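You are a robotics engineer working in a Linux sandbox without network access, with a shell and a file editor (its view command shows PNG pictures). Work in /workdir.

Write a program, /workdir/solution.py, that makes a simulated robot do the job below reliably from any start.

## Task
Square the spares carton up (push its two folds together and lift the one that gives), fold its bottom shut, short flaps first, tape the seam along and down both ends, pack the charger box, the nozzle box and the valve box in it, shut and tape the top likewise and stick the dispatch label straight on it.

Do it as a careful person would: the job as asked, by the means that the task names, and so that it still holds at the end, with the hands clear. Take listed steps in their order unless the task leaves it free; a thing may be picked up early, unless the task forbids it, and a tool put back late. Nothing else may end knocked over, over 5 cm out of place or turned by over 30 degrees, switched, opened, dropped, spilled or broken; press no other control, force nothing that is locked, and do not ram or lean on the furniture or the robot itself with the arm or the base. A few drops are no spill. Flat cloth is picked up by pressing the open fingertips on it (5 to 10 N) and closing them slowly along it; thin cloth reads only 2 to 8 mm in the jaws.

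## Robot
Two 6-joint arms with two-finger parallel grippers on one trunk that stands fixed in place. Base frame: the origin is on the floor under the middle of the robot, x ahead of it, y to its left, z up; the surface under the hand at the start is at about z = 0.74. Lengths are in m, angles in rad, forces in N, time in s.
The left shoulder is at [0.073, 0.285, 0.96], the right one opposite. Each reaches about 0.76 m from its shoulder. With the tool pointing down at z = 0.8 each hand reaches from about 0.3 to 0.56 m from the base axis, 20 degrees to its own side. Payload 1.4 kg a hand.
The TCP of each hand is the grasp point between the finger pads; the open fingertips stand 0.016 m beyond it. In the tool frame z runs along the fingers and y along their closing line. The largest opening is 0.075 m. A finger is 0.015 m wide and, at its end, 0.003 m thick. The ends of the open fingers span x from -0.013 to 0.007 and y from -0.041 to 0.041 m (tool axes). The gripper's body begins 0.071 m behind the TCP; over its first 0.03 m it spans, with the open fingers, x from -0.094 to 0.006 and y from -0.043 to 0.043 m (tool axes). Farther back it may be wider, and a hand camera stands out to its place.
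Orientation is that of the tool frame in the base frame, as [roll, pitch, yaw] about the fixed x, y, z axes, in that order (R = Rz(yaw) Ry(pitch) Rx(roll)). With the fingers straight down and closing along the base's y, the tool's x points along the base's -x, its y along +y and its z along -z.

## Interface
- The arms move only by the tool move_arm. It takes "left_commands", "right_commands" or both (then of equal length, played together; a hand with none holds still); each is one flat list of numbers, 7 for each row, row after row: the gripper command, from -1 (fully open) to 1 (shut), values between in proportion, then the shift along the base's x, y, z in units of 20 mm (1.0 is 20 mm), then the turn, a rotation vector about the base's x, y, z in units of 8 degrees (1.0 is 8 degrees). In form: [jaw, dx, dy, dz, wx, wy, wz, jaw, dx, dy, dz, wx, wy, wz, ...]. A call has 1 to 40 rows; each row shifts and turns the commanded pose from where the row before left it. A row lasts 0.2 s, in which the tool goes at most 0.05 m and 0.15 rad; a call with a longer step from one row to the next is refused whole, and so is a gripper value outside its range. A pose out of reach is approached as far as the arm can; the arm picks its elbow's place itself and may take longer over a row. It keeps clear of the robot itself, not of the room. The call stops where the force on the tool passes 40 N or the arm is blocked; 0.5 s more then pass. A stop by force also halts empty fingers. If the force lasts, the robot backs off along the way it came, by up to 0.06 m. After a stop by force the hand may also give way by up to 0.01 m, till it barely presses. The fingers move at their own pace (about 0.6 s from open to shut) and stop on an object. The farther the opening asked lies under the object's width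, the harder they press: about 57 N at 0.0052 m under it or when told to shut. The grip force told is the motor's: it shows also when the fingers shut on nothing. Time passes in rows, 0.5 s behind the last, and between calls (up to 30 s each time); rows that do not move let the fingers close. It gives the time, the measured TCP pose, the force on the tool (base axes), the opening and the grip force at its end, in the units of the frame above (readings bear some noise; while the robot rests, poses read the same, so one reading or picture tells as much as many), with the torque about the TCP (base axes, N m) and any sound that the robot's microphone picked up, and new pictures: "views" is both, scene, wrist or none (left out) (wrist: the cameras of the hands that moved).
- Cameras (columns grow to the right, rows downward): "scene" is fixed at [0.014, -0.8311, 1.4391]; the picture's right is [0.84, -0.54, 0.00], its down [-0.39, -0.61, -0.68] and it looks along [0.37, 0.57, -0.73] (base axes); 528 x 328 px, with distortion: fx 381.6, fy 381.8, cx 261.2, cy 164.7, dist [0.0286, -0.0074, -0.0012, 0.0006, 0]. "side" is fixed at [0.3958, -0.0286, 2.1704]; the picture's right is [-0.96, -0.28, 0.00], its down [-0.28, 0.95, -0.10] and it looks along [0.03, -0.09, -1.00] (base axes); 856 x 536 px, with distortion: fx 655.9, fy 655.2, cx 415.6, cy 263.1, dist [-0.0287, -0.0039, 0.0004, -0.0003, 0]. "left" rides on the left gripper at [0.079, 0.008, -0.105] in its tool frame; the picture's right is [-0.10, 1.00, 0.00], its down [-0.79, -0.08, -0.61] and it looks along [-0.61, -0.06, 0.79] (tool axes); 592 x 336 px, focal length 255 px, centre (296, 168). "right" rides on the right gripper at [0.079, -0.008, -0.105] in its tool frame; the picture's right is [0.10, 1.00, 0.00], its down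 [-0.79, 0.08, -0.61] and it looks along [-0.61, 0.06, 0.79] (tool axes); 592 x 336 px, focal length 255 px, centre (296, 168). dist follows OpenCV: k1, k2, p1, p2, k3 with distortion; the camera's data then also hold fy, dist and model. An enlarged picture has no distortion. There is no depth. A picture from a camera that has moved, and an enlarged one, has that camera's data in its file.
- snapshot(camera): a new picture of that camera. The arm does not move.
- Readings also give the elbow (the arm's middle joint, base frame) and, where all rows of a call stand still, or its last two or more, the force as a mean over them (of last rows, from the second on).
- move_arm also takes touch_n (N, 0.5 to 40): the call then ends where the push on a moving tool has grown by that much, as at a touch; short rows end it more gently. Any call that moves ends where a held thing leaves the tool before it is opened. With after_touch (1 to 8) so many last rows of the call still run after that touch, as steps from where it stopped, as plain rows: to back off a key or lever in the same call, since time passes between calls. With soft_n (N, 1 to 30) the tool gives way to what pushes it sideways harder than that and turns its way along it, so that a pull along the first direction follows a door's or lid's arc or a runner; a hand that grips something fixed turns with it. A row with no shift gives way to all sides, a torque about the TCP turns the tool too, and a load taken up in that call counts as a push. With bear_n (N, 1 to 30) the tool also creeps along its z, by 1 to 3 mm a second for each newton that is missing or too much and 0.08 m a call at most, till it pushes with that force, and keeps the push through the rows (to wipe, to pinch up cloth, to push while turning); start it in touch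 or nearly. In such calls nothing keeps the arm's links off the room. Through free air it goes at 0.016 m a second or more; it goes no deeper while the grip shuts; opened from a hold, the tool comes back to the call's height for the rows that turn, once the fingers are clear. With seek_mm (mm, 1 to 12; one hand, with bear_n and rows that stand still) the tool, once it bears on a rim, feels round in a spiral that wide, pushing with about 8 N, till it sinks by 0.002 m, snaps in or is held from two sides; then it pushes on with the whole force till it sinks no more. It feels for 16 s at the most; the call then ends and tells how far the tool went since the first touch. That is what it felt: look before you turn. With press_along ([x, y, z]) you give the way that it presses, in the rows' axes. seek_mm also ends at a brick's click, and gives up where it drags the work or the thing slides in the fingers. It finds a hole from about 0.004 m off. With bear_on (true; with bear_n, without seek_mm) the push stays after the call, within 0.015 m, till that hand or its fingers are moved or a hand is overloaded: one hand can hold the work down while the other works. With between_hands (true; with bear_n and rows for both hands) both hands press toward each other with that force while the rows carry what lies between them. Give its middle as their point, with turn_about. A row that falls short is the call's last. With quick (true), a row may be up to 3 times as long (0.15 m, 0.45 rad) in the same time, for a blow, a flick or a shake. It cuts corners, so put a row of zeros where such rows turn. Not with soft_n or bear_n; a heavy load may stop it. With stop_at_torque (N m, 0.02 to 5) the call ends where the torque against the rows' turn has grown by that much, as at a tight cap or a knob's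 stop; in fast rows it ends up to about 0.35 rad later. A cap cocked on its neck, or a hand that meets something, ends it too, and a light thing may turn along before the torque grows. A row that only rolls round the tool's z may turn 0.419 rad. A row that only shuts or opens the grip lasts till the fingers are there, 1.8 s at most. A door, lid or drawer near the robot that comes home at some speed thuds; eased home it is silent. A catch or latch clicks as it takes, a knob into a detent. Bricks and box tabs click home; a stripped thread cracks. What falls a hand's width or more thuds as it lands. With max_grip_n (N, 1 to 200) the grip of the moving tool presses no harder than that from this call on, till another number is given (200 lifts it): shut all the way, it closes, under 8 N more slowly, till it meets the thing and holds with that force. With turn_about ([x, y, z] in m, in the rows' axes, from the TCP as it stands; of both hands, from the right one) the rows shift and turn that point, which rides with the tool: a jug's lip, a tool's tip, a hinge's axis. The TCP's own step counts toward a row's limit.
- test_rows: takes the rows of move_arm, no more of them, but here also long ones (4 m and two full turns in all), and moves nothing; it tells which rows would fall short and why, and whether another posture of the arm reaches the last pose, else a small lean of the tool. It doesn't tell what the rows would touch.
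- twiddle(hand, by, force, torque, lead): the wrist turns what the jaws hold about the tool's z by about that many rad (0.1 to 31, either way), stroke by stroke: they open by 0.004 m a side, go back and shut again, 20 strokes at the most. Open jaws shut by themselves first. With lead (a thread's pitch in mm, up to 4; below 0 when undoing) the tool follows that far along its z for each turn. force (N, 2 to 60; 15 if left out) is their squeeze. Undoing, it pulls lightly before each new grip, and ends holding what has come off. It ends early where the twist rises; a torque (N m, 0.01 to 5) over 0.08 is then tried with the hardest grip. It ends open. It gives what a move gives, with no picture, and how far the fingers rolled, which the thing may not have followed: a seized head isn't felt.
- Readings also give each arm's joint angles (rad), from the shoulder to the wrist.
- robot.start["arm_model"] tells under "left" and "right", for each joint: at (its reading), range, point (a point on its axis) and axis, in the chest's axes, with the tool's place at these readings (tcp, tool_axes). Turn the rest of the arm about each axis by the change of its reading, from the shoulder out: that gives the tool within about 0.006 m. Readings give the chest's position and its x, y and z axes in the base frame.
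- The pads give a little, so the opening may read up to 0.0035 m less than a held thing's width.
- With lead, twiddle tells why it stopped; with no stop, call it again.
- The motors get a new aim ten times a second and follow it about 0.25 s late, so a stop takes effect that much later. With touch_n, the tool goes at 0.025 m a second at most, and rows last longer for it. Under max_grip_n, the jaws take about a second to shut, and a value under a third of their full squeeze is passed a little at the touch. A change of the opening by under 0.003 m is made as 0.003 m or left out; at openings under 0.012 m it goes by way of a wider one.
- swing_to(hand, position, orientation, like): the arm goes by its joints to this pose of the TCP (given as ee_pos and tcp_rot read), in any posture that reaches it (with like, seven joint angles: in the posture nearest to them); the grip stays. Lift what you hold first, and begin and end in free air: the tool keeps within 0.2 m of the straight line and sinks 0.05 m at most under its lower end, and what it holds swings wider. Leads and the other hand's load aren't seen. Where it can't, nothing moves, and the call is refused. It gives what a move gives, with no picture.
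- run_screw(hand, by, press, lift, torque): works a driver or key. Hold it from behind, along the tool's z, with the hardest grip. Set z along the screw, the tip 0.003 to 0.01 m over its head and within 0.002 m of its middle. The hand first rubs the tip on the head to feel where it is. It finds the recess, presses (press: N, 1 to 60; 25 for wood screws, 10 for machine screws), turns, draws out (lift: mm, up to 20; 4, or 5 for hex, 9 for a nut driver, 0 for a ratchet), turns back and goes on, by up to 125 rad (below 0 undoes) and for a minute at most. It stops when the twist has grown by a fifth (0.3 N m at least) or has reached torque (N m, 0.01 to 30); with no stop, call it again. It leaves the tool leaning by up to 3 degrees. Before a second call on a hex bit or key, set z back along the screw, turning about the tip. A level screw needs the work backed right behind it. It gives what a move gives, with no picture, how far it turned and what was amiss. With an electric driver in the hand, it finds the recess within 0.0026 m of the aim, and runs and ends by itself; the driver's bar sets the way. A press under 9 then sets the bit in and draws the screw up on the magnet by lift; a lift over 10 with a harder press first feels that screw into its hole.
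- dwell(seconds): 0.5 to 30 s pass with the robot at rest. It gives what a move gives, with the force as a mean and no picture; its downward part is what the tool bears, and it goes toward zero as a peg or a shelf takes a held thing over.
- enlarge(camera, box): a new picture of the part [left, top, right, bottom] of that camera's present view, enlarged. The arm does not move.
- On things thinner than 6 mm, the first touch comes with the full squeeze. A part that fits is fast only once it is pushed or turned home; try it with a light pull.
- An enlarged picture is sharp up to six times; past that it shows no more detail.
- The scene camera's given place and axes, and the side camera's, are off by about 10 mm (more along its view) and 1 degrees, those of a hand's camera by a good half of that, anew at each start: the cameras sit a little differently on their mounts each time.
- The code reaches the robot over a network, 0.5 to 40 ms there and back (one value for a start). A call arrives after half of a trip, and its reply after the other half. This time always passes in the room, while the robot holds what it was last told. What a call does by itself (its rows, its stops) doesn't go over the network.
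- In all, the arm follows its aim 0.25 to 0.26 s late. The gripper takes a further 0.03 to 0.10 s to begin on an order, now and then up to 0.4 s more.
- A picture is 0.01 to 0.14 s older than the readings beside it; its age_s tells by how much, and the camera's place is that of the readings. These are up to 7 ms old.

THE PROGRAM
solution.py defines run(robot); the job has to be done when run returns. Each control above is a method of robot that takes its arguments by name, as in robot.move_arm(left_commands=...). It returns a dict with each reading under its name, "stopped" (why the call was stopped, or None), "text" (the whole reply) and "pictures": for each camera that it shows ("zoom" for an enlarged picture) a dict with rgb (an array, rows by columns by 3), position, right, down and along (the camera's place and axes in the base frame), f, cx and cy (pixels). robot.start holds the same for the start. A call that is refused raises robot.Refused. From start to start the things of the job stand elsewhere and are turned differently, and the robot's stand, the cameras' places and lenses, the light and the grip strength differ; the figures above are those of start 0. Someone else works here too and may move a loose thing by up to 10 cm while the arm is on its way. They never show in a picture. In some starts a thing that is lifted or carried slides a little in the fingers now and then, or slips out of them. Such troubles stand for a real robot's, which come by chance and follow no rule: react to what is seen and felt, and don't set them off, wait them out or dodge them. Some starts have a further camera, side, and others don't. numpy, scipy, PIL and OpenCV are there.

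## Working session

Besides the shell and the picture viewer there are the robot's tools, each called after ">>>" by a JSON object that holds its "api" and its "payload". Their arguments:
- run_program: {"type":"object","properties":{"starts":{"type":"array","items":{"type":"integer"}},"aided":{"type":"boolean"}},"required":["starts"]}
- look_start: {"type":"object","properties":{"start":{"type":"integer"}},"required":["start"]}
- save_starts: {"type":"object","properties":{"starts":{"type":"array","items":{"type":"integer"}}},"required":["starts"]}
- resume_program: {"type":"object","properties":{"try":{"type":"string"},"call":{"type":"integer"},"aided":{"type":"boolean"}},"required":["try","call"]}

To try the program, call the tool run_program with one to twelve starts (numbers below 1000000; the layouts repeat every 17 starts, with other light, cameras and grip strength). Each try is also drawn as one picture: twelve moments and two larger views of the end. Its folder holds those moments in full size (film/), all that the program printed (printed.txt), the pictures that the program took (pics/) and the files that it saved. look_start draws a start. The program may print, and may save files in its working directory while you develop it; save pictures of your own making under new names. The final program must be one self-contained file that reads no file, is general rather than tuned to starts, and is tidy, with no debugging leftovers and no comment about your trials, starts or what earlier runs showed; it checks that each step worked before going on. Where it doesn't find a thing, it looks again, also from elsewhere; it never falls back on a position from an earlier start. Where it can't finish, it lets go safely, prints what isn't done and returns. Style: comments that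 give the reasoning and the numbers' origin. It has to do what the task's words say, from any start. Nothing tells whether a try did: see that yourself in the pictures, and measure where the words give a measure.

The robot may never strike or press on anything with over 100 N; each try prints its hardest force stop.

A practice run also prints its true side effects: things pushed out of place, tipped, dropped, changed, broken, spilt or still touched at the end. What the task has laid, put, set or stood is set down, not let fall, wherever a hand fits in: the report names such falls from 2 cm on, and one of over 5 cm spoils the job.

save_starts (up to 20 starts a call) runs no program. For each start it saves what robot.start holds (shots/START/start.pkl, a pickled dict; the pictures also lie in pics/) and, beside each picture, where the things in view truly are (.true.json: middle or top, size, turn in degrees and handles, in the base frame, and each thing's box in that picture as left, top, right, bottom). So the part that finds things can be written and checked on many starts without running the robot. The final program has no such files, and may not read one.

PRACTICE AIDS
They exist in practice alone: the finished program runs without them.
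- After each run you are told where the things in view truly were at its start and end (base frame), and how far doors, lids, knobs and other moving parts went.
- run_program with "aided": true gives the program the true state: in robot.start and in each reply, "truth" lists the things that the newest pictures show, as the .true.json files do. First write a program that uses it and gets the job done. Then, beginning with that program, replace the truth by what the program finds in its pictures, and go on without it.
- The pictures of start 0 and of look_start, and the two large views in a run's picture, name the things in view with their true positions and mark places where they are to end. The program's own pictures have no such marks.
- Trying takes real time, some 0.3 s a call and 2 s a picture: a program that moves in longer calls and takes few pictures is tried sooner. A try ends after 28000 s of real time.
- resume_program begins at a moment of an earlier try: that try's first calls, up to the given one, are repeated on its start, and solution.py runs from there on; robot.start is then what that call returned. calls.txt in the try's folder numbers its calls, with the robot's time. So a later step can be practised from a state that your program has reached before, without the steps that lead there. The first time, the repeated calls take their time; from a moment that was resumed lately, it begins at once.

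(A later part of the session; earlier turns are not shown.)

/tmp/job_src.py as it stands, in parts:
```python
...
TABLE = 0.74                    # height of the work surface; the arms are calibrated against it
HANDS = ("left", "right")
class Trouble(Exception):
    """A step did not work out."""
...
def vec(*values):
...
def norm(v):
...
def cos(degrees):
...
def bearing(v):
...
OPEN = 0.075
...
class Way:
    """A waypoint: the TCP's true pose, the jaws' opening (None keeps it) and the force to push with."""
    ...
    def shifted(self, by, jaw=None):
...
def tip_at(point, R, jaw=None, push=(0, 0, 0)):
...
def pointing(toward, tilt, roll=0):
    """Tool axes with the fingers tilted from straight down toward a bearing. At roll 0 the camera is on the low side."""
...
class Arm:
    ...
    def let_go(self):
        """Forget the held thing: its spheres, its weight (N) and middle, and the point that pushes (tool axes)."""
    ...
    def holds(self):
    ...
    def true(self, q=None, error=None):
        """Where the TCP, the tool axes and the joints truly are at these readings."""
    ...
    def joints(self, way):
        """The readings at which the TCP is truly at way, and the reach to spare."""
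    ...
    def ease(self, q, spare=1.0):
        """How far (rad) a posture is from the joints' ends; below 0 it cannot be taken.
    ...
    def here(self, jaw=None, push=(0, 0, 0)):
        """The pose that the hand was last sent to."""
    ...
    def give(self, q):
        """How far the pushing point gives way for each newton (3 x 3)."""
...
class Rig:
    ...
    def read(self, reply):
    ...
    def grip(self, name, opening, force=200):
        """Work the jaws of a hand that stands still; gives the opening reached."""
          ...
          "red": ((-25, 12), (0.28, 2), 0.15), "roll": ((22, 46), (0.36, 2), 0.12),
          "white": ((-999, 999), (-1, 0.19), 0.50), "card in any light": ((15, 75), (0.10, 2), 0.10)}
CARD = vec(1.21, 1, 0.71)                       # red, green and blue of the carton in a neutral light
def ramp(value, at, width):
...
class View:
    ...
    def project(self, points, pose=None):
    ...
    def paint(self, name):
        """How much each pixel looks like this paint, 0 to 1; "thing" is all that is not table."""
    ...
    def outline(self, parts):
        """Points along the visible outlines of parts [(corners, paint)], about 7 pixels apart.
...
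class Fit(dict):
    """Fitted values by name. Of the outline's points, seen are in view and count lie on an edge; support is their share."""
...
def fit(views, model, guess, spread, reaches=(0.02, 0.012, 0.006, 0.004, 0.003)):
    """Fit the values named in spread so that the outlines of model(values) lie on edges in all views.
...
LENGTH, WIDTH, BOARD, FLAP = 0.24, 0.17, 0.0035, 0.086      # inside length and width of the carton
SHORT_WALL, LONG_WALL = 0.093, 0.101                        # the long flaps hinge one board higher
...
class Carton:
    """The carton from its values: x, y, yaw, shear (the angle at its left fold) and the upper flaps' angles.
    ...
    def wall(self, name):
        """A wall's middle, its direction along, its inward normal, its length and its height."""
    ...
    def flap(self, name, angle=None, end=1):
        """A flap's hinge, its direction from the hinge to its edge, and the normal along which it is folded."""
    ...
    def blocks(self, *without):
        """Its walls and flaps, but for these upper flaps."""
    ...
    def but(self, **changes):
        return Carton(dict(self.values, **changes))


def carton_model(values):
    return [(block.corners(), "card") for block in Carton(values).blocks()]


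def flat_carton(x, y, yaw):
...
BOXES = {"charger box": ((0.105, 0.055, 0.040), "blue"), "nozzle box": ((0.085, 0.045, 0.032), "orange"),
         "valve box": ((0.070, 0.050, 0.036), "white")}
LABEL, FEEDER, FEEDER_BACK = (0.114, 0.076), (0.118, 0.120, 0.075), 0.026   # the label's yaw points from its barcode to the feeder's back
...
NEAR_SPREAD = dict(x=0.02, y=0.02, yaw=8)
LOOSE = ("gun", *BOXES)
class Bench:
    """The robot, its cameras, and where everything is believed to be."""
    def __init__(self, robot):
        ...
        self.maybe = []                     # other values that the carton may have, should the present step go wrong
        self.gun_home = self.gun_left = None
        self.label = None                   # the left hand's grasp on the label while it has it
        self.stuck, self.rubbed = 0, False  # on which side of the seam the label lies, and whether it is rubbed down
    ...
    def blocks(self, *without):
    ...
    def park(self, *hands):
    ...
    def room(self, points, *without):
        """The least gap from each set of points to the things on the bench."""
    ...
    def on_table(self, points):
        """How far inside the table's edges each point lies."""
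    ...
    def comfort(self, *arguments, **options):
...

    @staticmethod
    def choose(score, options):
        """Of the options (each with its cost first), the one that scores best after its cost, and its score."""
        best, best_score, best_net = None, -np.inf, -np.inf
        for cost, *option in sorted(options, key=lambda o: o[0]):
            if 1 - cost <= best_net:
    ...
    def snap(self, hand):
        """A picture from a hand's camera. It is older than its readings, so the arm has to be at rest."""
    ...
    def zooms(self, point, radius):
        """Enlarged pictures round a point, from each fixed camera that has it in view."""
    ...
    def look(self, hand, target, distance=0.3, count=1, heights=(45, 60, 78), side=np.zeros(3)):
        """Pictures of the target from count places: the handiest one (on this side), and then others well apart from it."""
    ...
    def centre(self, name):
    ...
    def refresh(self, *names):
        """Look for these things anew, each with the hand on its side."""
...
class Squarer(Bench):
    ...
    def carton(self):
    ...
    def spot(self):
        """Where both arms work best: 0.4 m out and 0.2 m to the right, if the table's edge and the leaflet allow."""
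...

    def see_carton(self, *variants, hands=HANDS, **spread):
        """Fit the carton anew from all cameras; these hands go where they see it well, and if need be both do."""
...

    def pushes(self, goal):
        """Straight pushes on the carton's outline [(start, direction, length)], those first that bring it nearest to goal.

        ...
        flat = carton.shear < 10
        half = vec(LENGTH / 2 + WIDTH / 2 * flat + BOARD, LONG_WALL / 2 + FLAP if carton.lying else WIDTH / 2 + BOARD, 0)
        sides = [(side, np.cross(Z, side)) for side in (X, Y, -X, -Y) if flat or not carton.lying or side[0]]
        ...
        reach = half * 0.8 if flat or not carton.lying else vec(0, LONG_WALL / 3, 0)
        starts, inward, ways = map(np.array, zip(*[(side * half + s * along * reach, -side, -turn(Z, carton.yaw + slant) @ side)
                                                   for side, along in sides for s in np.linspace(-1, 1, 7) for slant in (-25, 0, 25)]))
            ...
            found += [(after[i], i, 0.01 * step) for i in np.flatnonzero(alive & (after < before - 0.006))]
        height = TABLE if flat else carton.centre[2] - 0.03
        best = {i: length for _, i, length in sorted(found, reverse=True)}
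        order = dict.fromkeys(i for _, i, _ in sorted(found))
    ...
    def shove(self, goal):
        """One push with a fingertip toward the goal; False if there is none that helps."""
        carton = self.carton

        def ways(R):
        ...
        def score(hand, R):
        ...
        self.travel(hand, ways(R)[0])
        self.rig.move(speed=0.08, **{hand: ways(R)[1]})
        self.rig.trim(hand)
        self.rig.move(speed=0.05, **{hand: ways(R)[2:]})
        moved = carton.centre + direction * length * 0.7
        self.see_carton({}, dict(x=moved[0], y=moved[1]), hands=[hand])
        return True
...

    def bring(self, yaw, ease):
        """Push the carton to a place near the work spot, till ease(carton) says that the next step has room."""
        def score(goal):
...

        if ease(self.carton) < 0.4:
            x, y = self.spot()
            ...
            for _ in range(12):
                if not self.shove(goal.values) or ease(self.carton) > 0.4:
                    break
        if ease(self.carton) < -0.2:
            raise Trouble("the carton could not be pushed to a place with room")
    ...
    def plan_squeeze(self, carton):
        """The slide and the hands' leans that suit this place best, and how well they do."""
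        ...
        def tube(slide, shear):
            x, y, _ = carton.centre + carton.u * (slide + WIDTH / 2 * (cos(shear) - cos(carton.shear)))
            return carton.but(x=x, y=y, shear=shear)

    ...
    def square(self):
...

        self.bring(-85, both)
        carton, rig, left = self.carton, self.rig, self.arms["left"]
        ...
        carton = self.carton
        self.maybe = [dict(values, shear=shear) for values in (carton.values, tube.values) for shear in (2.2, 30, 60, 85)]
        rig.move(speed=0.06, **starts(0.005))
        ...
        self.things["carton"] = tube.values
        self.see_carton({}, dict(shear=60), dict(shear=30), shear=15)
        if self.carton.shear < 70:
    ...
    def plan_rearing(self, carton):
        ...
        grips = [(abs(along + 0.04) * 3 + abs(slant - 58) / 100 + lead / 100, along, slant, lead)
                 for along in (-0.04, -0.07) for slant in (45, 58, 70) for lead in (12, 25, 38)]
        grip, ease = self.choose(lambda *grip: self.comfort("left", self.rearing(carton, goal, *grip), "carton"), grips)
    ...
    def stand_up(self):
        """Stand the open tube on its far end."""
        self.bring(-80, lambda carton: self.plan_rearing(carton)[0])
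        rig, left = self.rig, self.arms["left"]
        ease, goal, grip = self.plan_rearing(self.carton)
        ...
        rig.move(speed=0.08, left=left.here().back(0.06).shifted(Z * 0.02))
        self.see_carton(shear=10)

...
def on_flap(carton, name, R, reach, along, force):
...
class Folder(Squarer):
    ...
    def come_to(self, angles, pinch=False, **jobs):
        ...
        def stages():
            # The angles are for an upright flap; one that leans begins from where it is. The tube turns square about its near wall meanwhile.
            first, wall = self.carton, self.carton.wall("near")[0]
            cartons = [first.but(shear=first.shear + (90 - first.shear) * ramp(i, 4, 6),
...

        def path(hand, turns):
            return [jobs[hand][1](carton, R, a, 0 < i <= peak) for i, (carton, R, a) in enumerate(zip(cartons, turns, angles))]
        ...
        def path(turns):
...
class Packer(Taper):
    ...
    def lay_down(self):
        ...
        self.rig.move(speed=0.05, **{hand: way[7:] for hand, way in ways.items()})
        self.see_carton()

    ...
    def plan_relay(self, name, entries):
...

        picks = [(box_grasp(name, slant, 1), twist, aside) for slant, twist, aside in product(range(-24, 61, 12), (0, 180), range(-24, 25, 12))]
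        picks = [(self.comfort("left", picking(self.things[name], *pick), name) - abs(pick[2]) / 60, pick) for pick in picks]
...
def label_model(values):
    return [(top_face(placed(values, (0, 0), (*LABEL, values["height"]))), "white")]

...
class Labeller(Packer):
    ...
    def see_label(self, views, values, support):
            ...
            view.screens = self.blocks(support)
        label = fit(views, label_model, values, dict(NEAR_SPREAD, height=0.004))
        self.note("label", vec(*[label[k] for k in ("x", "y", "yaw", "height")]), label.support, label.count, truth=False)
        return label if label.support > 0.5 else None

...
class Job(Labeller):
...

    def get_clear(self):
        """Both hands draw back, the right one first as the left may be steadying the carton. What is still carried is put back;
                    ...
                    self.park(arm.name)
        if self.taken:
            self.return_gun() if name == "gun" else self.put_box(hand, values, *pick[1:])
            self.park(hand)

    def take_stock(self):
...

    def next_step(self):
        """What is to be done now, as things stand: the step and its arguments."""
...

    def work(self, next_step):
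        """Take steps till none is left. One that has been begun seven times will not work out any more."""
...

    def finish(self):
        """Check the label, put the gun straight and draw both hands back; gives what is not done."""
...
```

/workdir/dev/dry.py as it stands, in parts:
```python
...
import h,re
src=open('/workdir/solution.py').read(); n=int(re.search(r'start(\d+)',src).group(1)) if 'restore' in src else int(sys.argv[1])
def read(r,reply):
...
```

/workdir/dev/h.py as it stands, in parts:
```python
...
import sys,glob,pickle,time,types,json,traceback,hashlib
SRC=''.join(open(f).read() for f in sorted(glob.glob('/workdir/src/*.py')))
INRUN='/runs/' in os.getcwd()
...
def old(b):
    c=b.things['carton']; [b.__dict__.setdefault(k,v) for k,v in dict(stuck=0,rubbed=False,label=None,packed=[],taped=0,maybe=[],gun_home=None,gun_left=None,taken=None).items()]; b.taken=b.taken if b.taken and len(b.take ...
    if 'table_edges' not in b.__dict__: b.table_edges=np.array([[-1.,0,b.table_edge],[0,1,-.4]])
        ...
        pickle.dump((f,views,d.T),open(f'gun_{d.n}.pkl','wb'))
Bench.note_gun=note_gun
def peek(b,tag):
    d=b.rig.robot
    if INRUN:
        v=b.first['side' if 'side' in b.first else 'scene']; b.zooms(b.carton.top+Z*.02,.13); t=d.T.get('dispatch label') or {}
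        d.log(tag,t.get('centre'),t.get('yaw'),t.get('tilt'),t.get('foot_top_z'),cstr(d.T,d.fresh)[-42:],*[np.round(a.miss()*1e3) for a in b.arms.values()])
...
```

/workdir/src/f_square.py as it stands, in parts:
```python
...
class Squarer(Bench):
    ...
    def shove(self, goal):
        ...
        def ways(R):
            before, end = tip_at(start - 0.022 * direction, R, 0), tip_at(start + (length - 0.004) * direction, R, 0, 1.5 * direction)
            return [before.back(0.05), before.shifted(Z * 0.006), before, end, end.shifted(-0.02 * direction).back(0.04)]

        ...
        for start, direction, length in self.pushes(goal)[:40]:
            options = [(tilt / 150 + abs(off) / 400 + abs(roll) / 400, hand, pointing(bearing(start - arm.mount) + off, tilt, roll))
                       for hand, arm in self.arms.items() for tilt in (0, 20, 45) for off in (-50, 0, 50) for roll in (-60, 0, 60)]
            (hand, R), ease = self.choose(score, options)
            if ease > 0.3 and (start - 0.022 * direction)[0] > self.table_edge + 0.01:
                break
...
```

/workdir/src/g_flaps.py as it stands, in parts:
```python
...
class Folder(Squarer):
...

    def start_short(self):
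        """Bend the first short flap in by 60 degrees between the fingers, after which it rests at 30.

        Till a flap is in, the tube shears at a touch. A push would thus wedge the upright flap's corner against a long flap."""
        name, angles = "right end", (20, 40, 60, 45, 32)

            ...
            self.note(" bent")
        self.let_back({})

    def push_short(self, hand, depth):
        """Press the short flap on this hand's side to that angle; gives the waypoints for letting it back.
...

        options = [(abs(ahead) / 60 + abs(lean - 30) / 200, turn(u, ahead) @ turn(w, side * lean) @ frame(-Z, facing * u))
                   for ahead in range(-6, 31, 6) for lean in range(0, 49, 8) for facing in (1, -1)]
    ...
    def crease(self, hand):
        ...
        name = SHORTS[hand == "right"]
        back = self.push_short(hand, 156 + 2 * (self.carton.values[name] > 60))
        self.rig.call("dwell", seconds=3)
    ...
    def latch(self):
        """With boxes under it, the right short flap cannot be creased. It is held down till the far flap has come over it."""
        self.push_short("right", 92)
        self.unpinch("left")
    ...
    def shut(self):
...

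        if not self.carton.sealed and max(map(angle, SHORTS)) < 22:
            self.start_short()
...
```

```bash
cd /workdir; python - <<'E'
import sys; sys.path.insert(0,'dev')
from ed import *
cut('g','    def start_short','        name, angles =','''    def start_short(self):
        """Get the first short flap half way in. Till then the tube shears at a touch, and a push would wedge the flap's corner
        against a long flap. So it is first bent between the fingers, then pushed close to the held wall, where the push has no lever."""
''')
sub('g','''        self.let_back({})
''','''        self.let_back({})
        self.let_back({name: 50}, right=self.push_short("right", 95, -0.06))
''','self.push_short("right", 92)','self.push_short("right", 92, -0.03)     # off the middle, to leave room for the far flap',
'self.push_short(hand, 156 + 2 * (self.carton.values[name] > 60))','self.push_short(hand, 156 + 2 * (self.carton.values[name] > 70), -0.012)')
cut('g','    def push_short','        options = [(abs(ahead) / 60','''    def push_short(self, hand, depth, along):
        """Press the short flap on this hand's side to that angle, so far along w from its middle; gives the waypoints for letting it back."""
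        name, side, u, w = SHORTS[hand == "right"], self.arms[hand].side, self.carton.u, self.carton.w
        angles = [a for a in (-20, -3, 8, 18, 30, 43, 56, 70, 85, 100, 116, 132, 145) if a < depth - 6] + [depth]
        back = [a for a in (125, 100, 70, 45) if depth - 90 < a < depth]

        def contact(carton, R, angle, pushing):
            reach = np.interp(carton.values[name], (33, 85), (0.068, 0.062))
            return on_flap(carton, name, R, reach, along, np.interp(angle, (0, 15, 150), (1, 3, 6)) * pushing)

''')
sub('g','''max(map(angle, SHORTS)) < 22:''','''max(map(angle, SHORTS)) < 40:''')
E
dev/G 080_start0 60 140 220 | head -30; dev/V 080
```

```text
68 fee 18,1,1(0.57 185) lea 21,-1,-0(0.44 171) cha 16,2,-0(0.71 340) noz 11,4,0(0.56 98) val 13,2,3(0.47 67) edge 0.222
68 DONE survey 0 
68 bring [0.44 -0.32 0.747] -85 0.8 
77 see_carton carton x 0.358 y -0.331 yaw -83 shear 2 lying 1 (0.84 341) | sh 2.0 b 0,0,0,0 t 0,-,0,0 0.331,-0.249,0.742 yaw -82 tilt 0
77 trouble: the carton could not be pushed to a place with room ['work:2553', 'square:1499', 'bring:1448']
78 bent right 4 J4 ['work', 'get_clear']
78 bent right 8 J4 ['work', 'get_clear']
88 see_carton carton x 0.358 y -0.331 yaw -83 shear 2 lying 1 (0.90 446) | sh 2.0 b 0,0,0,0 t 0,-,0,0 0.331,-0.249,0.742 yaw -82 tilt 0
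94 refresh charger box x 0.312 y -0.050 yaw -94 (0.59 99) | cha 16,3,-0(0.59 99)
94 refresh nozzle box x 0.305 y 0.223 yaw -81 (0.52 64) | noz 10,4,-1(0.52 64)
94 refresh valve box x 0.317 y 0.096 yaw -82 (0.48 82) | val 17,3,-0(0.48 82)
100 refresh gun x 0.495 y -0.712 yaw 21 (0.59 128) | gun 20,3,0(0.59 128)
100 RECOVERED
100 bring [0.44 -0.32 0.746] -85 0.8 
100 trouble: the carton could not be pushed to a place with room ['work:2553', 'square:1499', 'bring:1448']
111 see_carton carton x 0.358 y -0.331 yaw -83 shear 2 lying 1 (0.94 470) | sh 2.0 b 0,0,0,0 t 0,-,0,0 0.331,-0.249,0.742 yaw -82 tilt 0
117 refresh charger box x 0.311 y -0.051 yaw -94 (0.60 100) | cha 16,3,-0(0.60 100)
117 refresh nozzle box x 0.305 y 0.223 yaw -83 (0.54 65) | noz 9,3,-3(0.54 65)
117 refresh valve box x 0.317 y 0.096 yaw -82 (0.49 84) | val 16,3,0(0.49 84)
123 refresh gun x 0.495 y -0.712 yaw 21 (0.60 131) | gun 20,3,0(0.60 131)
123 RECOVERED
123 bring [0.44 -0.32 0.747] -85 0.8 
123 trouble: the carton could not be pushed to a place with room ['work:2553', 'square:1499', 'bring:1448']
134 see_carton carton x 0.358 y -0.331 yaw -83 shear 2 lying 1 (0.92 457) | sh 2.0 b 0,0,0,0 t 0,-,0,0 0.331,-0.249,0.742 yaw -82 tilt 0
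140 refresh charger box x 0.311 y -0.051 yaw -94 (0.61 102) | cha 16,3,-0(0.61 102)
140 refresh nozzle box x 0.305 y 0.223 yaw -83 (0.53 65) | noz 9,3,-3(0.53 65)
140 refresh valve box x 0.317 y 0.096 yaw -83 (0.52 90) | val 17,3,-1(0.52 90)
080_start0: survey@68
  !77 the carton could not be pushed to a place with room square:1499, bring:1448
   RECOVERED@100
  !100 the carton could not be pushed to a place with room square:1499, bring:1448
   RECOVERED@123
  !123 the carton could not be pushed to a place with room square:1499, bring:1448
   RECOVERED@146
  !146 the carton could not be pushed to a place with room square:1499, bring:1448
   RECOVERED@169
  !169 the carton could not be pushed to a place with room square:1499, bring:1448
   GAVE UP@174 cpu 115@174 406s
080_start1: survey@68 square@101 stand_up@120 shut@288 seal@428 lay_down@450 stand_up@469 charger@502 nozzle@535 valve@573 shut@724 seal@844
  !853 the label is not on its feeder take_label:2376
   RECOVERED@870 take_labe@890 stick_lab@912 tidy_gun@943 tidy_gun@949 END [] gun 5,0,0(0.66 169)@950 cpu 118@950 1319s
080_start14: survey@68 square@101
  !125 the carton is not as it should be stand_up:1591, bring:1445, shove:1424, see_carton:1357
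   RECOVERED@148
  !155 the carton is not where it was stand_up:1597, glance:1260
   RECOVERED@178
  !185 the carton is not where it was stand_up:1597, glance:1260
   RECOVERED@208 square@239 stand_up@272
  !302 a flap is stuck shut:1783, crease:1745, push_short:1739, press:1657
   RECOVERED@326
  !525 a flap is stuck shut:1786, fold_longs:1762, press:1657
   GAVE UP@530 cpu 89@530 822s
080_start5: survey@69 square@102 stand_up@121
  !365 a flap is stuck shut:1783, crease:1745, push_short:1739, press:1657
   RECOVERED@388 shut@561 seal@694 lay_down@716 stand_up@735 charger@768
  !785 a move was stopped: stopped in row 4 (left hand): the held thing left the tool; the commanded pose is now the measured one pack_box:2262, take_box:2222, move:452, play:40
   RECOVERED@807
  !824 a move was stopped: stopped in row 4 (left hand): the held thing left the tool; the commanded pose is now the measured one pack_box:2262, take_box:2222, move:452, play:40
  
  !832 the left hand has lost its hold get_clear:2515, put_box:2249, see_box:2226, see_held:1276
   RECOVERED@849 CRASH Traceback (most recent call last):@849
    File "/workdir/dev/h.py", line 164, in whole
      b.work(b.next_step); left=b.finish(); d.log('END',left,compare(b,d.T,'gun'))
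      ~~~~~~^^^^^^^^^^^^^
    File "/workdir/runs/080_start5/job_src.txt", line 2553, in work
      step[0](*step[1:])
      ~~~~~~~^^^^^^^^^^^
    File "/workdir/runs/080_start5/job_src.txt", line 2255, in pack_box
      self.refresh(name)
      ~~~~~~~~~~~~^^^^^^
    File "/workdir/runs/080_start5/job_src.txt", line 1291, in refresh
      middle = np.mean([self.centre(name) for name in own], axis=0)
                        ~~~~~~~~~~~^^^^^^
    File "/workdir/runs/080_start5/job_src.txt", line 1250, in centre
      return np.mean([block.centre for block in obstacle(name, self.things[name])], axis=0)
                                                               ~~~~~~~~~~~^^^^^^
  KeyError: 'nozzle box' cpu 112@849 1154s
```

```bash
cd /workdir; python - <<'E'
import sys; sys.path.insert(0,'dev')
from ed import *
sub('f','''            before, end = tip_at(start - 0.022 * direction, R, 0), tip_at(start + (length - 0.004) * direction, R, 0, 1.5 * direction)
''','''            first = start - 0.022 * direction
            lift = Z * 0.004 * (self.on_table(first) < 0.01)        # to pass over the table's edge
            before, end = tip_at(first + lift, R, 0), tip_at(start + lift / 2 + (length - 0.004) * direction, R, 0, 1.5 * direction)
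''','''for tilt in (0, 20, 45) for off''','''for tilt in (-45, -25, 0, 20, 45) for off''','(tilt / 150 + abs(off)','(abs(tilt) / 150 + abs(off)',
'''            if ease > 0.3 and (start - 0.022 * direction)[0] > self.table_edge + 0.01:''','''            if ease > 0.3:''')
E
cat > /tmp/t.py <<'E'
import sys; sys.path.insert(0,'/workdir/dev')
from lay import *
b,d=restore(Fake(0),'080_start0/state_68.pkl'); b.table_edges=EDGES[0]
b.things['carton'].update(x=.358,y=-.331,yaw=-83); b.things['gun'].update(x=.495,y=-.712,yaw=21)
c=b.carton; print(b.spot(), b.on_table(c.centre)); e,plan,tube=b.plan_squeeze(c); print(e,plan,b.plan_rearing(tube)[::2])
goal=c.but(x=.44,y=-.32,yaw=-85).values
P=b.pushes(goal); print(len(P))
for s,dr,l in P[:6]:
    print(s,dr,l,b.on_table(s))
    def ways(R):
        first=s-.022*dr; before,end=tip_at(first+Z*.004,R,0),tip_at(s+(l-.004)*dr,R,0,1.5*dr)
        return [before.back(0.05), before.shifted(Z * 0.006), before, end, end.shifted(-0.02 * dr).back(0.04)]
    best=[]
    for hand,arm in b.arms.items():
      for tilt in (-45,-25,0,20,45):
        for off in (-90,-50,0,50,90):
          for roll in (-90,-60,0,60,90):
            R=pointing(bearing(s-arm.mount)+off,tilt,roll); give=arm.give(arm.joints(ways(R)[2])[0])[2]
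            best.append((round(min(b.comfort(hand,ways(R)[:3],'carton',touched=c.blocks()),b.comfort(hand,ways(R)[3:],'carton')),2),round(1.2-give@dr/give[2],2),hand,tilt,off,roll))
    print(sorted(best)[::-1][:4])
E
python /tmp/t.py
```

```text
(0.4, -0.2) 0.13599999999999984
-1.4270975850624859 [0.0, 35, 10, -5] (-0.4963267889838708, [-0.04, 70, 38])
16
[ 0.223 -0.348  0.74 ] [0.993 0.122 0.   ] 0.08 0.0005174503009593712
[(1.0, 2.58, 'right', -25, 0, -90), (1.0, 2.23, 'right', -25, 0, 60), (0.56, 2.05, 'right', -45, 50, 90), (0.38, 1.94, 'right', -45, 50, -90)]
[ 0.216 -0.292  0.74 ] [0.993 0.122 0.   ] 0.08 -0.006258485192366825
[(1.0, 2.48, 'right', -25, 0, -60), (0.75, 2.59, 'right', -25, 0, 90), (0.59, 2.48, 'right', -25, 0, 60), (0.46, 2.6, 'right', -25, 0, -90)]
[ 0.216 -0.292  0.74 ] [ 0.951 -0.309  0.   ] 0.08 -0.006258485192366825
[(1.0, 2.22, 'right', -25, 0, -60), (0.81, 2.7, 'right', -25, 0, 90), (0.65, 2.52, 'right', -25, 0, 60), (0.53, 2.25, 'right', -25, 0, -90)]
[ 0.223 -0.348  0.74 ] [ 0.951 -0.309  0.   ] 0.07 0.0005174503009593712
[(1.0, 2.47, 'right', -25, 0, 60), (1.0, 2.47, 'right', -25, 0, -90), (0.75, 1.95, 'right', -45, 50, 90), (0.45, 1.69, 'right', -45, 50, -90)]
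[ 0.209 -0.237  0.74 ] [0.993 0.122 0.   ] 0.07 -0.013034420685693021
[(0.74, 2.08, 'right', -45, -50, -90), (0.48, 2.68, 'right', -25, 0, 90), (0.36, 2.04, 'right', -45, 0, 90), (0.14, 1.96, 'right', -45, -50, 90)]
[ 0.229 -0.403  0.74 ] [0.993 0.122 0.   ] 0.04 0.007293385794285567
[(1.0, 2.4, 'right', -25, 50, 90), (1.0, 2.38, 'right', -25, 0, -90), (1.0, 2.22, 'right', -25, 50, -60), (1.0, 2.11, 'right', 45, -90, -60)]
```

```bash
cd /workdir; dev/G 080_start14 68 156 170 | grep -v "refresh\|^[0-9]* (" | head -24; echo; dev/G 080_start5 768 832 170 | head -24; echo;  dev/G 080_start1/ 844 890 170 2>/dev/null | grep -v refresh| head
```

```text
68 gun 5,-2,0(0.88 399) fee 2,-4,-1(0.54 168) lea 8,-5,-0(0.49 235) cha 2,-2,-0(0.64 188) noz 2,-2,-1(0.65 135) val 3,-7,0(0.58 69) edge 0.262
68 DONE survey 0 
69 plan [0.08 25 10 25 ] 0.838 | sh 2.0 b 0,-,0,0 
75 glance carton x 0.448 y -0.254 yaw -57 shear 2 lying 1 (0.60 246) | sh 2.0 b 0,-,0,0 t 0,-0,0,- 0.398,-0.179,0.742 yaw -57 tilt 0
89 left off | sh 116 b 0,-0,1.7,0 t 0,-0,-,0 0.435,-0.235,0.743 yaw -55 tilt 2 | r [-19 4 -21] [-1 1 -1]
101 see_carton carton x 0.432 y -0.236 yaw -57 shear 88 lying 1 (0.54 203) | sh 88 b 0,1,1.0,0 t 0,-0,-,0 0.430,-0.230,0.742 yaw -57 tilt 0
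101 DONE square 0 
101 bring [0.44 -0.24 0.828] -80 1.0 
111 see_carton carton NOT FOUND | sh 57 b 0,1,1.0,0 t 0,-,0,0 0.440,-0.232,0.742 yaw -60 tilt 0
125 see_carton carton NOT FOUND | sh 57 b 0,1,1.0,0 t 0,-,0,0 0.440,-0.232,0.742 yaw -60 tilt 0
125 trouble: the carton is not as it should be ['stand_up:1591', 'bring:1445', 'shove:1424', 'see_carton:1357']
136 see_carton carton x 0.451 y -0.255 yaw -61 shear 76 lying 1 (0.34 151) | sh 57 b 0,1,1.0,0 t 0,-0,-,0 0.440,-0.232,0.742 yaw -60 tilt 0
148 RECOVERED
149 plan [-0.04 70 38 ] 1.0 [0.4 -0.2 0.877] | sh 57 b -,1,1.0,0 t -,-0,-,0 0.440,-0.232,0.742 yaw -60 tilt 0 
155 glance carton NOT FOUND | sh 57 b 0,1,1.0,0 t 0,-,0,0 0.440,-0.232,0.742 yaw -60 tilt 0
155 trouble: the carton is not where it was ['work:2553', 'stand_up:1597', 'glance:1260']

768 inside charger box 0.80079687 
768 DONE pack_box charger box 1 
774 refresh nozzle box x 0.448 y 0.181 yaw -92 (0.51 107) | noz -2,7,1(0.51 107)
774 box nozzle box right [0.06 32 1 16 0 ] (180, -12) 0.104 
774 relay 0.395 0.005 -10 (180, -24) 1 
779 glance nozzle box x 0.447 y 0.180 yaw -92 (0.60 122) | noz -2,7,1(0.60 122)
783 take [-0.001 -0.002 0.003] | sh 88 b 92,-,-,90 t 0,-1,-2.0,1 0.460,-0.181,0.792 yaw -64 
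785 trouble: a move was stopped: stopped in row 4 (left hand): the held thing left the tool; the commanded pose is now the measured one ['pack_box:2262', 'take_box:2222', 'mo
796 see_carton carton -2 0 near -1 far -2 x 0.386 y -0.218 yaw -63 shear 93 sealed 1 (0.64 287) | sh 88 b 92,90,-,90 t 0,-1,-2.0,1 0.460,-0.181,0.792 yaw -64
802 refresh nozzle box x 0.463 y 0.178 yaw -92 (0.64 131) | noz -2,7,1(0.64 131)
802 refresh valve box x 0.421 y 0.296 yaw -24 (0.63 85) | val -3,7,0(0.63 85)
807 refresh gun x 0.460 y -0.562 yaw 39 (0.51 145) | gun 7,10,3(0.51 145)
807 RECOVERED
813 refresh nozzle box x 0.461 y 0.179 yaw -94 (0.49 89) | noz -3,8,-1(0.49 89)
813 box nozzle box right [0.06 40 1 16 8 ] (180, 0) -0.902 
813 relay 0.395 0.005 -10 (180, -24) 0.299 
818 glance nozzle box x 0.458 y 0.180 yaw -93 (0.55 101) | noz -7,9,0(0.55 101)
822 take [0.001 0.001 0.003] | sh 88 b 92,-,-,90 t 0,-1,-2.0,1 0.460,-0.181,0.792 yaw -64 
824 trouble: a move was stopped: stopped in row 4 (left hand): the held thing left the tool; the commanded pose is now the measured one ['pack_box:2262', 'take_box:2222', 'mo
832 trouble: the left hand has lost its hold ['get_clear:2515', 'put_box:2249', 'see_box:2226', 'see_held:1276']
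```

```bash
cd /workdir; grep "^\[8[4-7][0-9] " runs/080_start1/log.txt | grep -v "refresh\|see_carton" | cut -c1-170 | head; dev/S 080_start5 $(ls runs/080_start5/pics | grep png | cut -d_ -f1 | sort -n | uniq | wc -l >/dev/null; echo -1) >/dev/null; python - <<'E'
import glob,json,re
# which picture numbers belong to calls ~779-796
fs=sorted(glob.glob('/workdir/runs/080_start5/pics/*.png'),key=lambda f:int(f.split('/')[-1].split('_')[0]))
print([f.split('/')[-1] for f in fs[-75:-35]])
E
sed -n 779,790p runs/080_start5/calls.txt
```

```text
[844 1135s] is_taped carton left end 92 right end 86 near 90 far 90 x 0.380 y -0.213 yaw -59 shear 90 sealed 1 (0.80 720) | sh 89 b 90,-,90,90 t 94,90,90,90 wall(0.454,-0
[844 1135s] tape 7 7 7 8 8 8 8 8 8 8 8 8 8 7 7 7 7 7 7 7 7 7 7 7 7 6 7 7 7 |  |
[844 1135s] DONE seal 1 |  |
[853 1153s] take_label feeder x 0.552 y 0.087 yaw -1 (0.50 237) | fee -4,-2,-1(0.50 237)
[853 1153s] label [ 0.551  0.086 -1.276  0.074] 0.371 46 |  |
[853 1153s] trouble: the label is not on its feeder ['work:2553', 'take_label:2376']
[870 1185s] RECOVERED
[879 1200s] take_label feeder x 0.552 y 0.087 yaw -1 (0.57 230) | fee -4,-2,-1(0.57 230)
[879 1200s] label [ 0.552  0.087 -1.041  0.078] 0.567 80 |  |
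[879 1200s] peel [ 1.  0. -0.] [-0.  1. -0.] 15 0.991 |  |
['750_zoom.png', '752_side.png', '755_side.png', '757_side.png', '759_side.png', '762_left.png', '764_right.png', '765_zoom.png', '766_zoom.png', '767_side.png', '771_left.png', '772_zoom.png', '773_zoom.png', '777_side.png', '782_left.png', '784_right.png', '785_zoom.png', '786_zoom.png', '788_left.png', '790_left.png', '791_zoom.png', '792_zoom.png', '795_right.png', '796_zoom.png', '797_zoom.png', '802_side.png', '806_right.png', '807_zoom.png', '808_zoom.png', '809_right.png', '810_zoom.png', '811_zoom.png', '815_side.png', '820_right.png', '822_left.png', '824_left.png', '825_zoom.png', '826_zoom.png', '829_left.png', '830_zoom.png']
779 1047.7 s enlarge
780 1049.2 s move_arm
781 1049.9 s move_arm
782 1051.0 s move_arm
783 1051.1 s snapshot
784 1053.6 s move_arm
785 1055.5 s move_arm
786 1057.5 s dwell
787 1059.1 s move_arm
788 1060.6 s move_arm
789 1065.9 s move_arm
790 1069.7 s move_arm
```

```bash
cd /workdir; cat > /tmp/t.py <<'E'
import sys; sys.path.insert(0,'/workdir/dev')
from lay import *
b,d=restore(Fake(5),'080_start5/state_768.pkl'); name='nozzle box'
print({k:np.round([v['x'],v['y'],v['yaw']],2) for k,v in b.things.items()})
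for hand in HANDS:
  P=[(round(b.comfort(hand,picking(b.things[name],box_grasp(name,s,f),t,a),name),2),s,f,t,a) for s in range(-36,61,12) for f in (1,-1) for t in (0,180) for a in (-24,-12,0,12,24)]
  for A in (0,12,24):
    top=sorted([p for p in P if abs(p[4])==A])[::-1][:3]; print(hand,top)
    _,s,f,t,a=top[0]; print('    ',why(b,hand,picking(b.things[name],box_grasp(name,s,f),t,a),name))
E
python /tmp/t.py
```

```text
{'carton': array([  0.39,  -0.22, -63.51]), 'leaflet': array([ 0.78, -0.26, 10.75]), 'feeder': array([  0.54,   0.12, -17.76]), 'nozzle box': array([  0.45,   0.18, -91.9 ]), 'valve box': array([  0.42,   0.3 , -24.12]), 'gun': array([ 0.46, -0.56, 38.58])}
left [(0.59, 12, -1, 0, 0), (0.59, -12, 1, 180, 0), (0.31, 24, -1, 0, 0)]
     J6 0.45 feede 16 | J6 0.44 feede 12 | J6 0.42 feede 8
left [(0.97, 12, -1, 0, 12), (0.97, -12, 1, 180, -12), (0.7, 24, -1, 0, -12)]
     J6 0.45 feede 25 | J6 0.43 feede 18 | J6 0.42 feede 14
left [(1.0, 0, 1, 180, -24), (1.0, 0, -1, 0, 24), (0.92, 24, 1, 0, 24)]
     J6 0.31 feede 34 | J6 0.32 feede 22 | J6 0.32 feede 17
right [(-0.78, 48, 1, 180, 0), (-0.81, 36, 1, 180, 0), (-0.81, -36, -1, 0, 0)]
     J5 0.72 feede 0 | J5 0.74 feede -11 | J5 0.76 feede -8
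right [(0.02, 36, 1, 180, -12), (0.02, -36, -1, 0, 12), (-0.43, 48, 1, 180, -12)]
     J5 1.04 feede 13 | J2 0.96 feede 4 | J2 0.85 reach 0.028 feede 0
right [(0.72, 36, 1, 180, -24), (0.72, -36, -1, 0, 24), (0.62, 24, 1, 180, -24)]
     J2 1.19 feede 23 | J2 1.05 feede 15 | J2 0.95 feede 10
```

```bash
cd /workdir; cat dev/showfit.py; cat > /tmp/t.py <<'E'
import sys; sys.path.insert(0,'/workdir/dev')
from h import *
from PIL import Image
name,old_,f,views,T=pickle.load(open('/workdir/runs/080_start1/fit_853f.pkl','rb'))
ims=[]
for v in views: v.gains={v.camera:np.ones(3)}; v.maps={}
val=dict(f,height=.075); lab=fit(views[:3],label_model,val,dict(NEAR_SPREAD,height=.004)); print(lab,lab.support,lab.count,lab.seen)
for v in views[:3]:
    parts=label_model(lab); w,n,p=v.outline(parts); uv=v.project(w@parts[0][0]); c=v.project(parts[0][0].mean(0)).astype(int)
    im=v.rgb.copy(); m=np.uint8(np.dstack([v.paint('white')]*3)*255)
    for a in (im,m):
        for x in uv.astype(int): cv2.circle(a,tuple(x),1,(255,0,0),-1)
    x0=np.clip(c[0]-130,0,v.size[0]-260); y0=np.clip(c[1]-110,0,v.size[1]-220)
    ims.append(np.vstack([a[y0:y0+220,x0:x0+260] for a in (im,m)]))
Image.fromarray(np.hstack(ims)).resize((1170,660)).save('/workdir/pics/a.png')
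E
python /tmp/t.py
```

```text
import sys; sys.path.insert(0,'/workdir/dev')
from off import *
name,old,f,views,T=pickle.load(open('/workdir/runs/'+sys.argv[1]+'.pkl','rb'))
print(vstr(old)); print(vstr(f))
if name=='carton':
    g=fit(views,carton_model,old,NEAR_SPREAD); print('plain',vstr(g),g.seen)
    b=Bench.read_flaps(None,views,g); print('flaps',vstr(b))
sheet([draw(v,MODELS[name](f)) for v in views],2,560)
{'x': 0.551436011108128, 'y': 0.08572211383696318, 'yaw': -1.2761042535203173, 'height': 0.07447994210691988} 0.3709677419354839 46 124
```

View /workdir/pics/a.png

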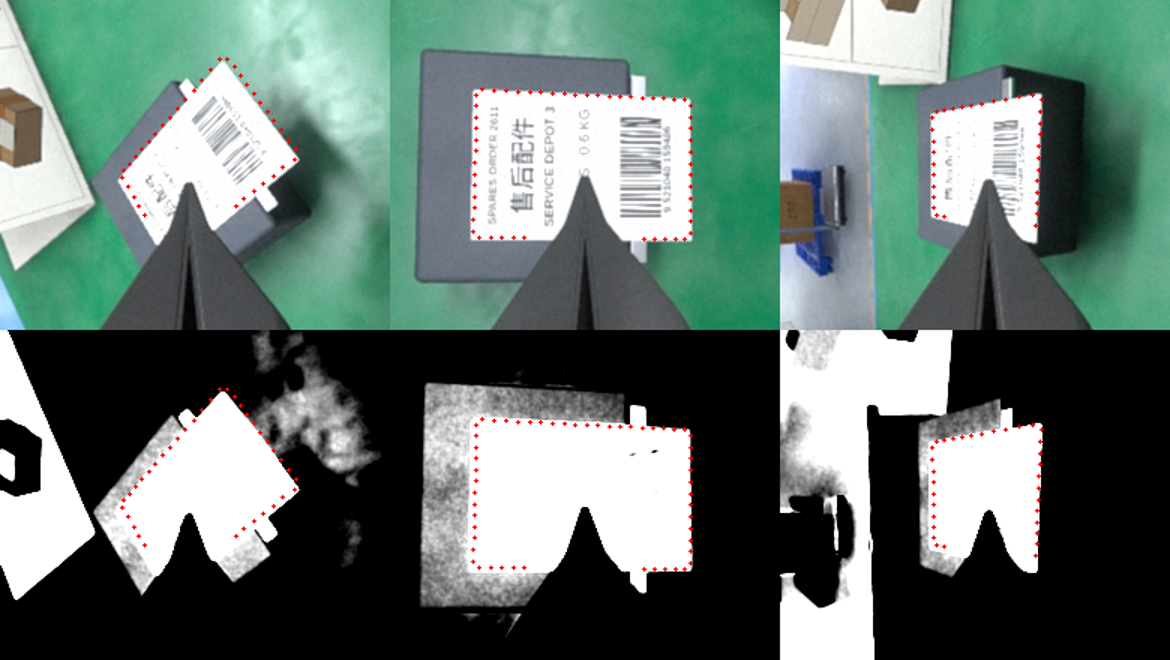

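```bash
cd /workdir; python - <<'E'
import sys; sys.path.insert(0,'dev')
from ed import *
sub('c','''"white": ((-999, 999), (-1, 0.19), 0.50), ''','''"white": ((-999, 999), (-1, 0.19), 0.50), "bright white": ((-999, 999), (-1, 0.19), 0.70),
          ''')
sub('j','''(*LABEL, values["height"]))), "white")]''','''(*LABEL, values["height"]))), values["paint"])]''',
'''        label = fit(views, label_model, values, dict(NEAR_SPREAD, height=0.004))
''','''        # In a bright picture the feeder's grey passes for white.
        label = max((fit(views, label_model, dict(values, paint=paint), dict(NEAR_SPREAD, height=0.004)) for paint in ("white", "bright white")), key=Fit.merit)
''','label if label.support > 0.5 else None','label if label.support > 0.4 else None')
sub('d','''        return Carton(dict(self.values, **changes))
''','''        return Carton(dict(self.values, **changes))

    def sheared(self, shear):
        """The carton at another shear, its near wall staying where it is."""
        x, y, _ = self.centre + self.wall("near")[0] - self.but(shear=shear).wall("near")[0]
        return self.but(x=x, y=y, shear=shear)
''')
cut('g','            first, wall = self.carton','        def path(hand, turns)','''            first = self.carton
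            return [first.sheared(first.shear + (90 - first.shear) * ramp(i, 4, 6))
                    .but(**{name: a + first.values[name] * (1 - max(a, 0) / angles[peak]) * (i < peak) for name, _, _ in jobs.values()})
                    for i, a in enumerate(angles)]

''')
# squarer
cut('f','    def see_carton','    def pushes','''    def see_carton(self, *variants, hands=HANDS):
        """Fit the carton anew from all cameras; these hands go where they see it well, and if need be both do."""
        middle, give = self.carton.centre, 10 * (not self.carton.sealed and self.carton.shear > 10)
        for hands, count in ((hands, 1), (HANDS, 3)):
            views = [view for hand in hands for view in self.look(hand, middle, 0.36, count)]
            if self.refit("carton", views + [self.snap(hand) for hand in HANDS if hand not in hands] + self.zooms(middle, 0.3), *variants, shear=give):
                self.maybe = []
                return
        raise Trouble("the carton is not as it should be")

''')
cut('f','        half = vec(LENGTH / 2 + WIDTH','        starts, inward, ways','''        half = vec(LENGTH / 2 + WIDTH / 2 * flat + BOARD, LONG_WALL / 2 + FLAP, 0)
        sides = [(side, np.cross(Z, side)) for side in (X, Y, -X, -Y) if flat or side[0]]
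        reach = half * 0.8 if flat else vec(0, LONG_WALL / 2.5, 0)      # on an open tube only the walls between the flaps are firm
''')
sub('f','''        height = TABLE if flat else carton.centre[2] - 0.03
''','''        height = TABLE + 0.018 * (not flat)     # a push higher up would shear the tube
''','''Straight pushes on the carton's outline''','''Straight pushes on the lying carton's outline''',
'''        moved = carton.centre + direction * length * 0.7
        self.see_carton({}, dict(x=moved[0], y=moved[1]), hands=[hand])''','''        self.see_carton({}, *self.maybe, hands=[hand])''',
'''        self.rig.move(speed=0.08, **{hand: ways(R)[1]})
''','''        self.maybe = [dict(zip("xy", carton.centre + direction * length * 0.7))]
        self.rig.move(speed=0.08, **{hand: ways(R)[1]})
''','''    def bring(self, yaw, ease):
        """Push the carton to a place near the work spot, till ease(carton) says that the next step has room."""''',
'''    def bring(self, yaw, ease, enough):
        """Push the carton to a place near the work spot, till ease(carton) says that the next step has room enough."""''',
'if ease(self.carton) < 0.4:','if ease(self.carton) < enough:','ease(self.carton) > 0.4:','ease(self.carton) > enough:',
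'if ease(self.carton) < -0.2:','if ease(self.carton) < enough - 0.6:','self.bring(-85, both)','self.bring(-85, both, 0.4)',
'self.plan_rearing(carton)[0])\n','self.plan_rearing(carton)[0], 0.05)\n',
'''            x, y, _ = carton.centre + carton.u * (slide + WIDTH / 2 * (cos(shear) - cos(carton.shear)))
            return carton.but(x=x, y=y, shear=shear)''','''            x, y, _ = carton.centre + carton.u * slide
            return carton.but(x=x, y=y).sheared(shear)''',
'''        self.maybe = [dict(values, shear=shear) for values in (carton.values, tube.values) for shear in (2.2, 30, 60, 85)]''','''        self.maybe = [carton.values, tube.values]''',
'''self.see_carton({}, dict(shear=60), dict(shear=30), shear=15)''','''self.see_carton({}, tube.sheared(58).values, tube.sheared(30).values)''',
'''self.see_carton(shear=10)''','''self.see_carton()''',
'''for along in (-0.04, -0.07) for slant in (45, 58, 70) for lead in (12, 25, 38)]''','''for along in (-0.01, -0.04, -0.07) for slant in (45, 58, 70, 80) for lead in (12, 25, 38)]''')
sub('i','range(-24, 25, 12))]','(-12, 0, 12))]')
# retries vary their plans
sub('e','''    @staticmethod
    def choose(score, options):
        """Of the options (each with its cost first), the one that scores best after its cost, and its score."""
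        best, best_score, best_net = None, -np.inf, -np.inf
        for cost, *option in sorted(options, key=lambda o: o[0]):''','''    def choose(self, score, options):
        """Of the options (each with its cost first), the one that scores best after its cost, and its score."""
        best, best_score, best_net = None, -np.inf, -np.inf
        for cost, *option in sorted([(cost + self.whim * self.rig.random.random(), *rest) for cost, *rest in options], key=lambda o: o[0]):''',
'''        self.gun_home = self.gun_left = None
''','''        self.whim = 0.0                     # chance costs in the plans, so that a step is not tried again in just the same way
        self.gun_home = self.gun_left = None
''')
cut('z','    def get_clear','    def next_step','''    def check_hold(self):
        """What has slipped out of a hand is to be sought under it."""
        self.rig.call("dwell", seconds=1.5)     # fingers that have lost their hold shut meanwhile
        if self.taken:
            name, hand, values, _ = self.taken
            arm = self.arms[hand]
            if not (arm.weight and arm.holds()):
                x, y, _ = arm.here().p + arm.here().R @ arm.weight_at
                self.things[name], self.taken = dict(values, x=x, y=y), None
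                arm.let_go()

    def get_clear(self):
        """Both hands draw back, the right one first as the left may be steadying the carton."""
        with suppress(Trouble):     # where they push against each other, both have to ease off at once
            self.rig.move(**{hand: Way(*arm.true()[:2]) for hand, arm in self.arms.items()})
        for arm in list(self.arms.values())[::-1]:
            with suppress(Trouble):
                if arm.holds() and not arm.weight:
                    self.rig.grip(arm.name, min(arm.width + 0.035, OPEN))
                self.rig.move(speed=0.06, **{arm.name: arm.here().back(0.03).shifted(Z * 0.025)})
        for arm in list(self.arms.values()) * 2:
            with suppress(Trouble):
                if not arm.weight:
                    self.park(arm.name)

    def put_back(self):
        """What is still carried after a mishap goes back to where it lay."""
        if self.taken:
            name, hand, values, pick = self.taken
            self.return_gun() if name == "gun" else self.put_box(hand, values, *pick[1:])
            self.park(hand)

    def take_stock(self):
        """See how things stand after a mishap."""
        if self.unseen:
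            return
        guesses = [self.carton.but(**variant) for variant in ({}, *self.maybe)]
        self.see_carton(*[c.sheared(shear).values for c in guesses for shear in ([c.shear] if c.sealed else (2.2, 30, 58, 86) if c.lying else (65, 90, 115))])
        for name in BOXES:
            if name in self.things and self.carton.sealed and not self.carton.lying and norm((self.centre(name) - self.carton.centre)[:2]) < 0.16:
                self.check_in(name)
        self.refresh(*[name for name in LOOSE if name in self.things])
        if "gun" in self.things:
            self.keep_home()

''')
sub('z','''        carton = self.carton
        if carton.lying:''','''        if self.taken:
            return self.put_back,
        carton = self.carton
        if carton.lying:''')
cut('z','            try:\n                step[0]','    def finish','''            self.whim = 0.25 * (begun[key] > 1)
            if not self.attempt(*step):
                for recovery in (self.check_hold, self.get_clear, self.put_back, self.check_hold, self.take_stock):
                    self.attempt(recovery)
            else:
                self.note("DONE", *key, truth=False)

''')
sub('z','''    def work(self, next_step):''','''    def attempt(self, step, *arguments):
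        """Whether a step went through. Whatever goes wrong in it, the hands must still be brought to safety."""
        try:
            step(*arguments)
        except Exception as trouble:
            print(f"{step.__name__}: {trouble}")
            self.note_crash(trouble)
            return False
        return True

    def work(self, next_step):''')
sub('dev/h.py','''dict(stuck=0,''','''dict(whim=0.,stuck=0,''','''Bench.note_gun=note_gun
''','''Bench.note_gun=note_gun
def note_crash(b,e):
    if not isinstance(e,Trouble): b.rig.robot.log('CRASH',traceback.format_exc()[-700:])
Bench.note_crash=note_crash
''')
E
grep -n "see_carton(" src/*.py; python dev/full.py 0 5 14 | cut -c1-150
```

```text
src/f_square.py:22:    def see_carton(self, *variants, hands=HANDS):
src/f_square.py:98:        self.see_carton({}, *self.maybe, hands=[hand])
src/f_square.py:222:        self.see_carton({}, tube.sheared(58).values, tube.sheared(30).values)
src/f_square.py:284:        self.see_carton()
src/g_flaps.py:110:        self.see_carton(hands=[])
src/i_pack.py:78:        self.see_carton()
src/z_job.py:47:        self.see_carton(*[c.sheared(shear).values for c in guesses for shear in ([c.shear] if c.sealed else (2.2, 30, 58, 86) if c.lying else (65, 90, 115))])
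== 0 [] sim 970 cpu 62
    bring [ 0.437 -0.32   0.747] -85 0.8
    shove True [  0.437  -0.32  -85.   ]
    bent right 4 J4 ['start_short', 'travel']
    plan right 90/11 90/6 62/0 -0.123
    plan left 0/32 0/40 0/24 0.27
    plan left 0/32 0/24 0.27
    bent right 3 J4 ['tape', 'roll']
== 5 [] sim 988 cpu 42
    bent right 5 J4 ['let_back', 'unpinch']
    box nozzle box right [ 0.06 32.    1.   16.    8.  ] (180, -12) 0.132
    relay 0.395 0.04 -10 (180, -12) 0.486
== 14 [] sim 957 cpu 41
    bent right 5 J4 ['let_back', 'unpinch']
```

```bash
cd /workdir; python - <<'E'
import sys; sys.path.insert(0,'dev')
from ed import *
sub('z','''            else:
                self.note("DONE", *key, truth=False)
''','')
sub('dev/h.py','''Bench.note_crash=note_crash
''','''Bench.note_crash=note_crash
_att=Job.attempt
def attempt(b,step,*a):
    t=b.taped; ok=_att(b,step,*a)
    if ok and step.__name__ not in('check_hold','get_clear','put_back','take_stock'): b.note('DONE',step.__name__,*a,t,truth=False)
    return ok
Job.attempt=attempt
''')
E
cat > dev/head.txt <<'E'
"""Square a flat carton up, shut and tape its bottom, pack three boxes, shut and tape its top, and label it.

The flat carton serves first as a target by which both arms and all cameras are calibrated. Every thing is then
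found by fitting a model of its outline to the pictures. The joints are soft, so a force is made by commanding the
hand past the place where it is to stay. Each step is planned for the places as seen, takes a last look before it
touches anything, and checks its result; after a mishap the hands draw back, look again, and go on from how things stand.
"""
E
cat > dev/build.py <<'E'
"""src/*.py without the notes -> /workdir/final.py (and solution.py with -s)"""
import glob,re,sys,ast
s=open('/workdir/dev/head.txt').read()+''.join(open(f).read() for f in sorted(glob.glob('/workdir/src/*.py')))
s=re.sub(r'(?m)^ *self\.note\w*\(.*\n','',s); ast.parse(s)
open('/workdir/final.py','w').write(s)
if '-s' in sys.argv: open('/workdir/solution.py','w').write(s)
print(s.count('\n'),'lines')
E
python dev/build.py; python -m pyflakes final.py 2>&1 | head; dev/W - 5
```

```text
2635 lines
python3.13: No module named pyflakes
```

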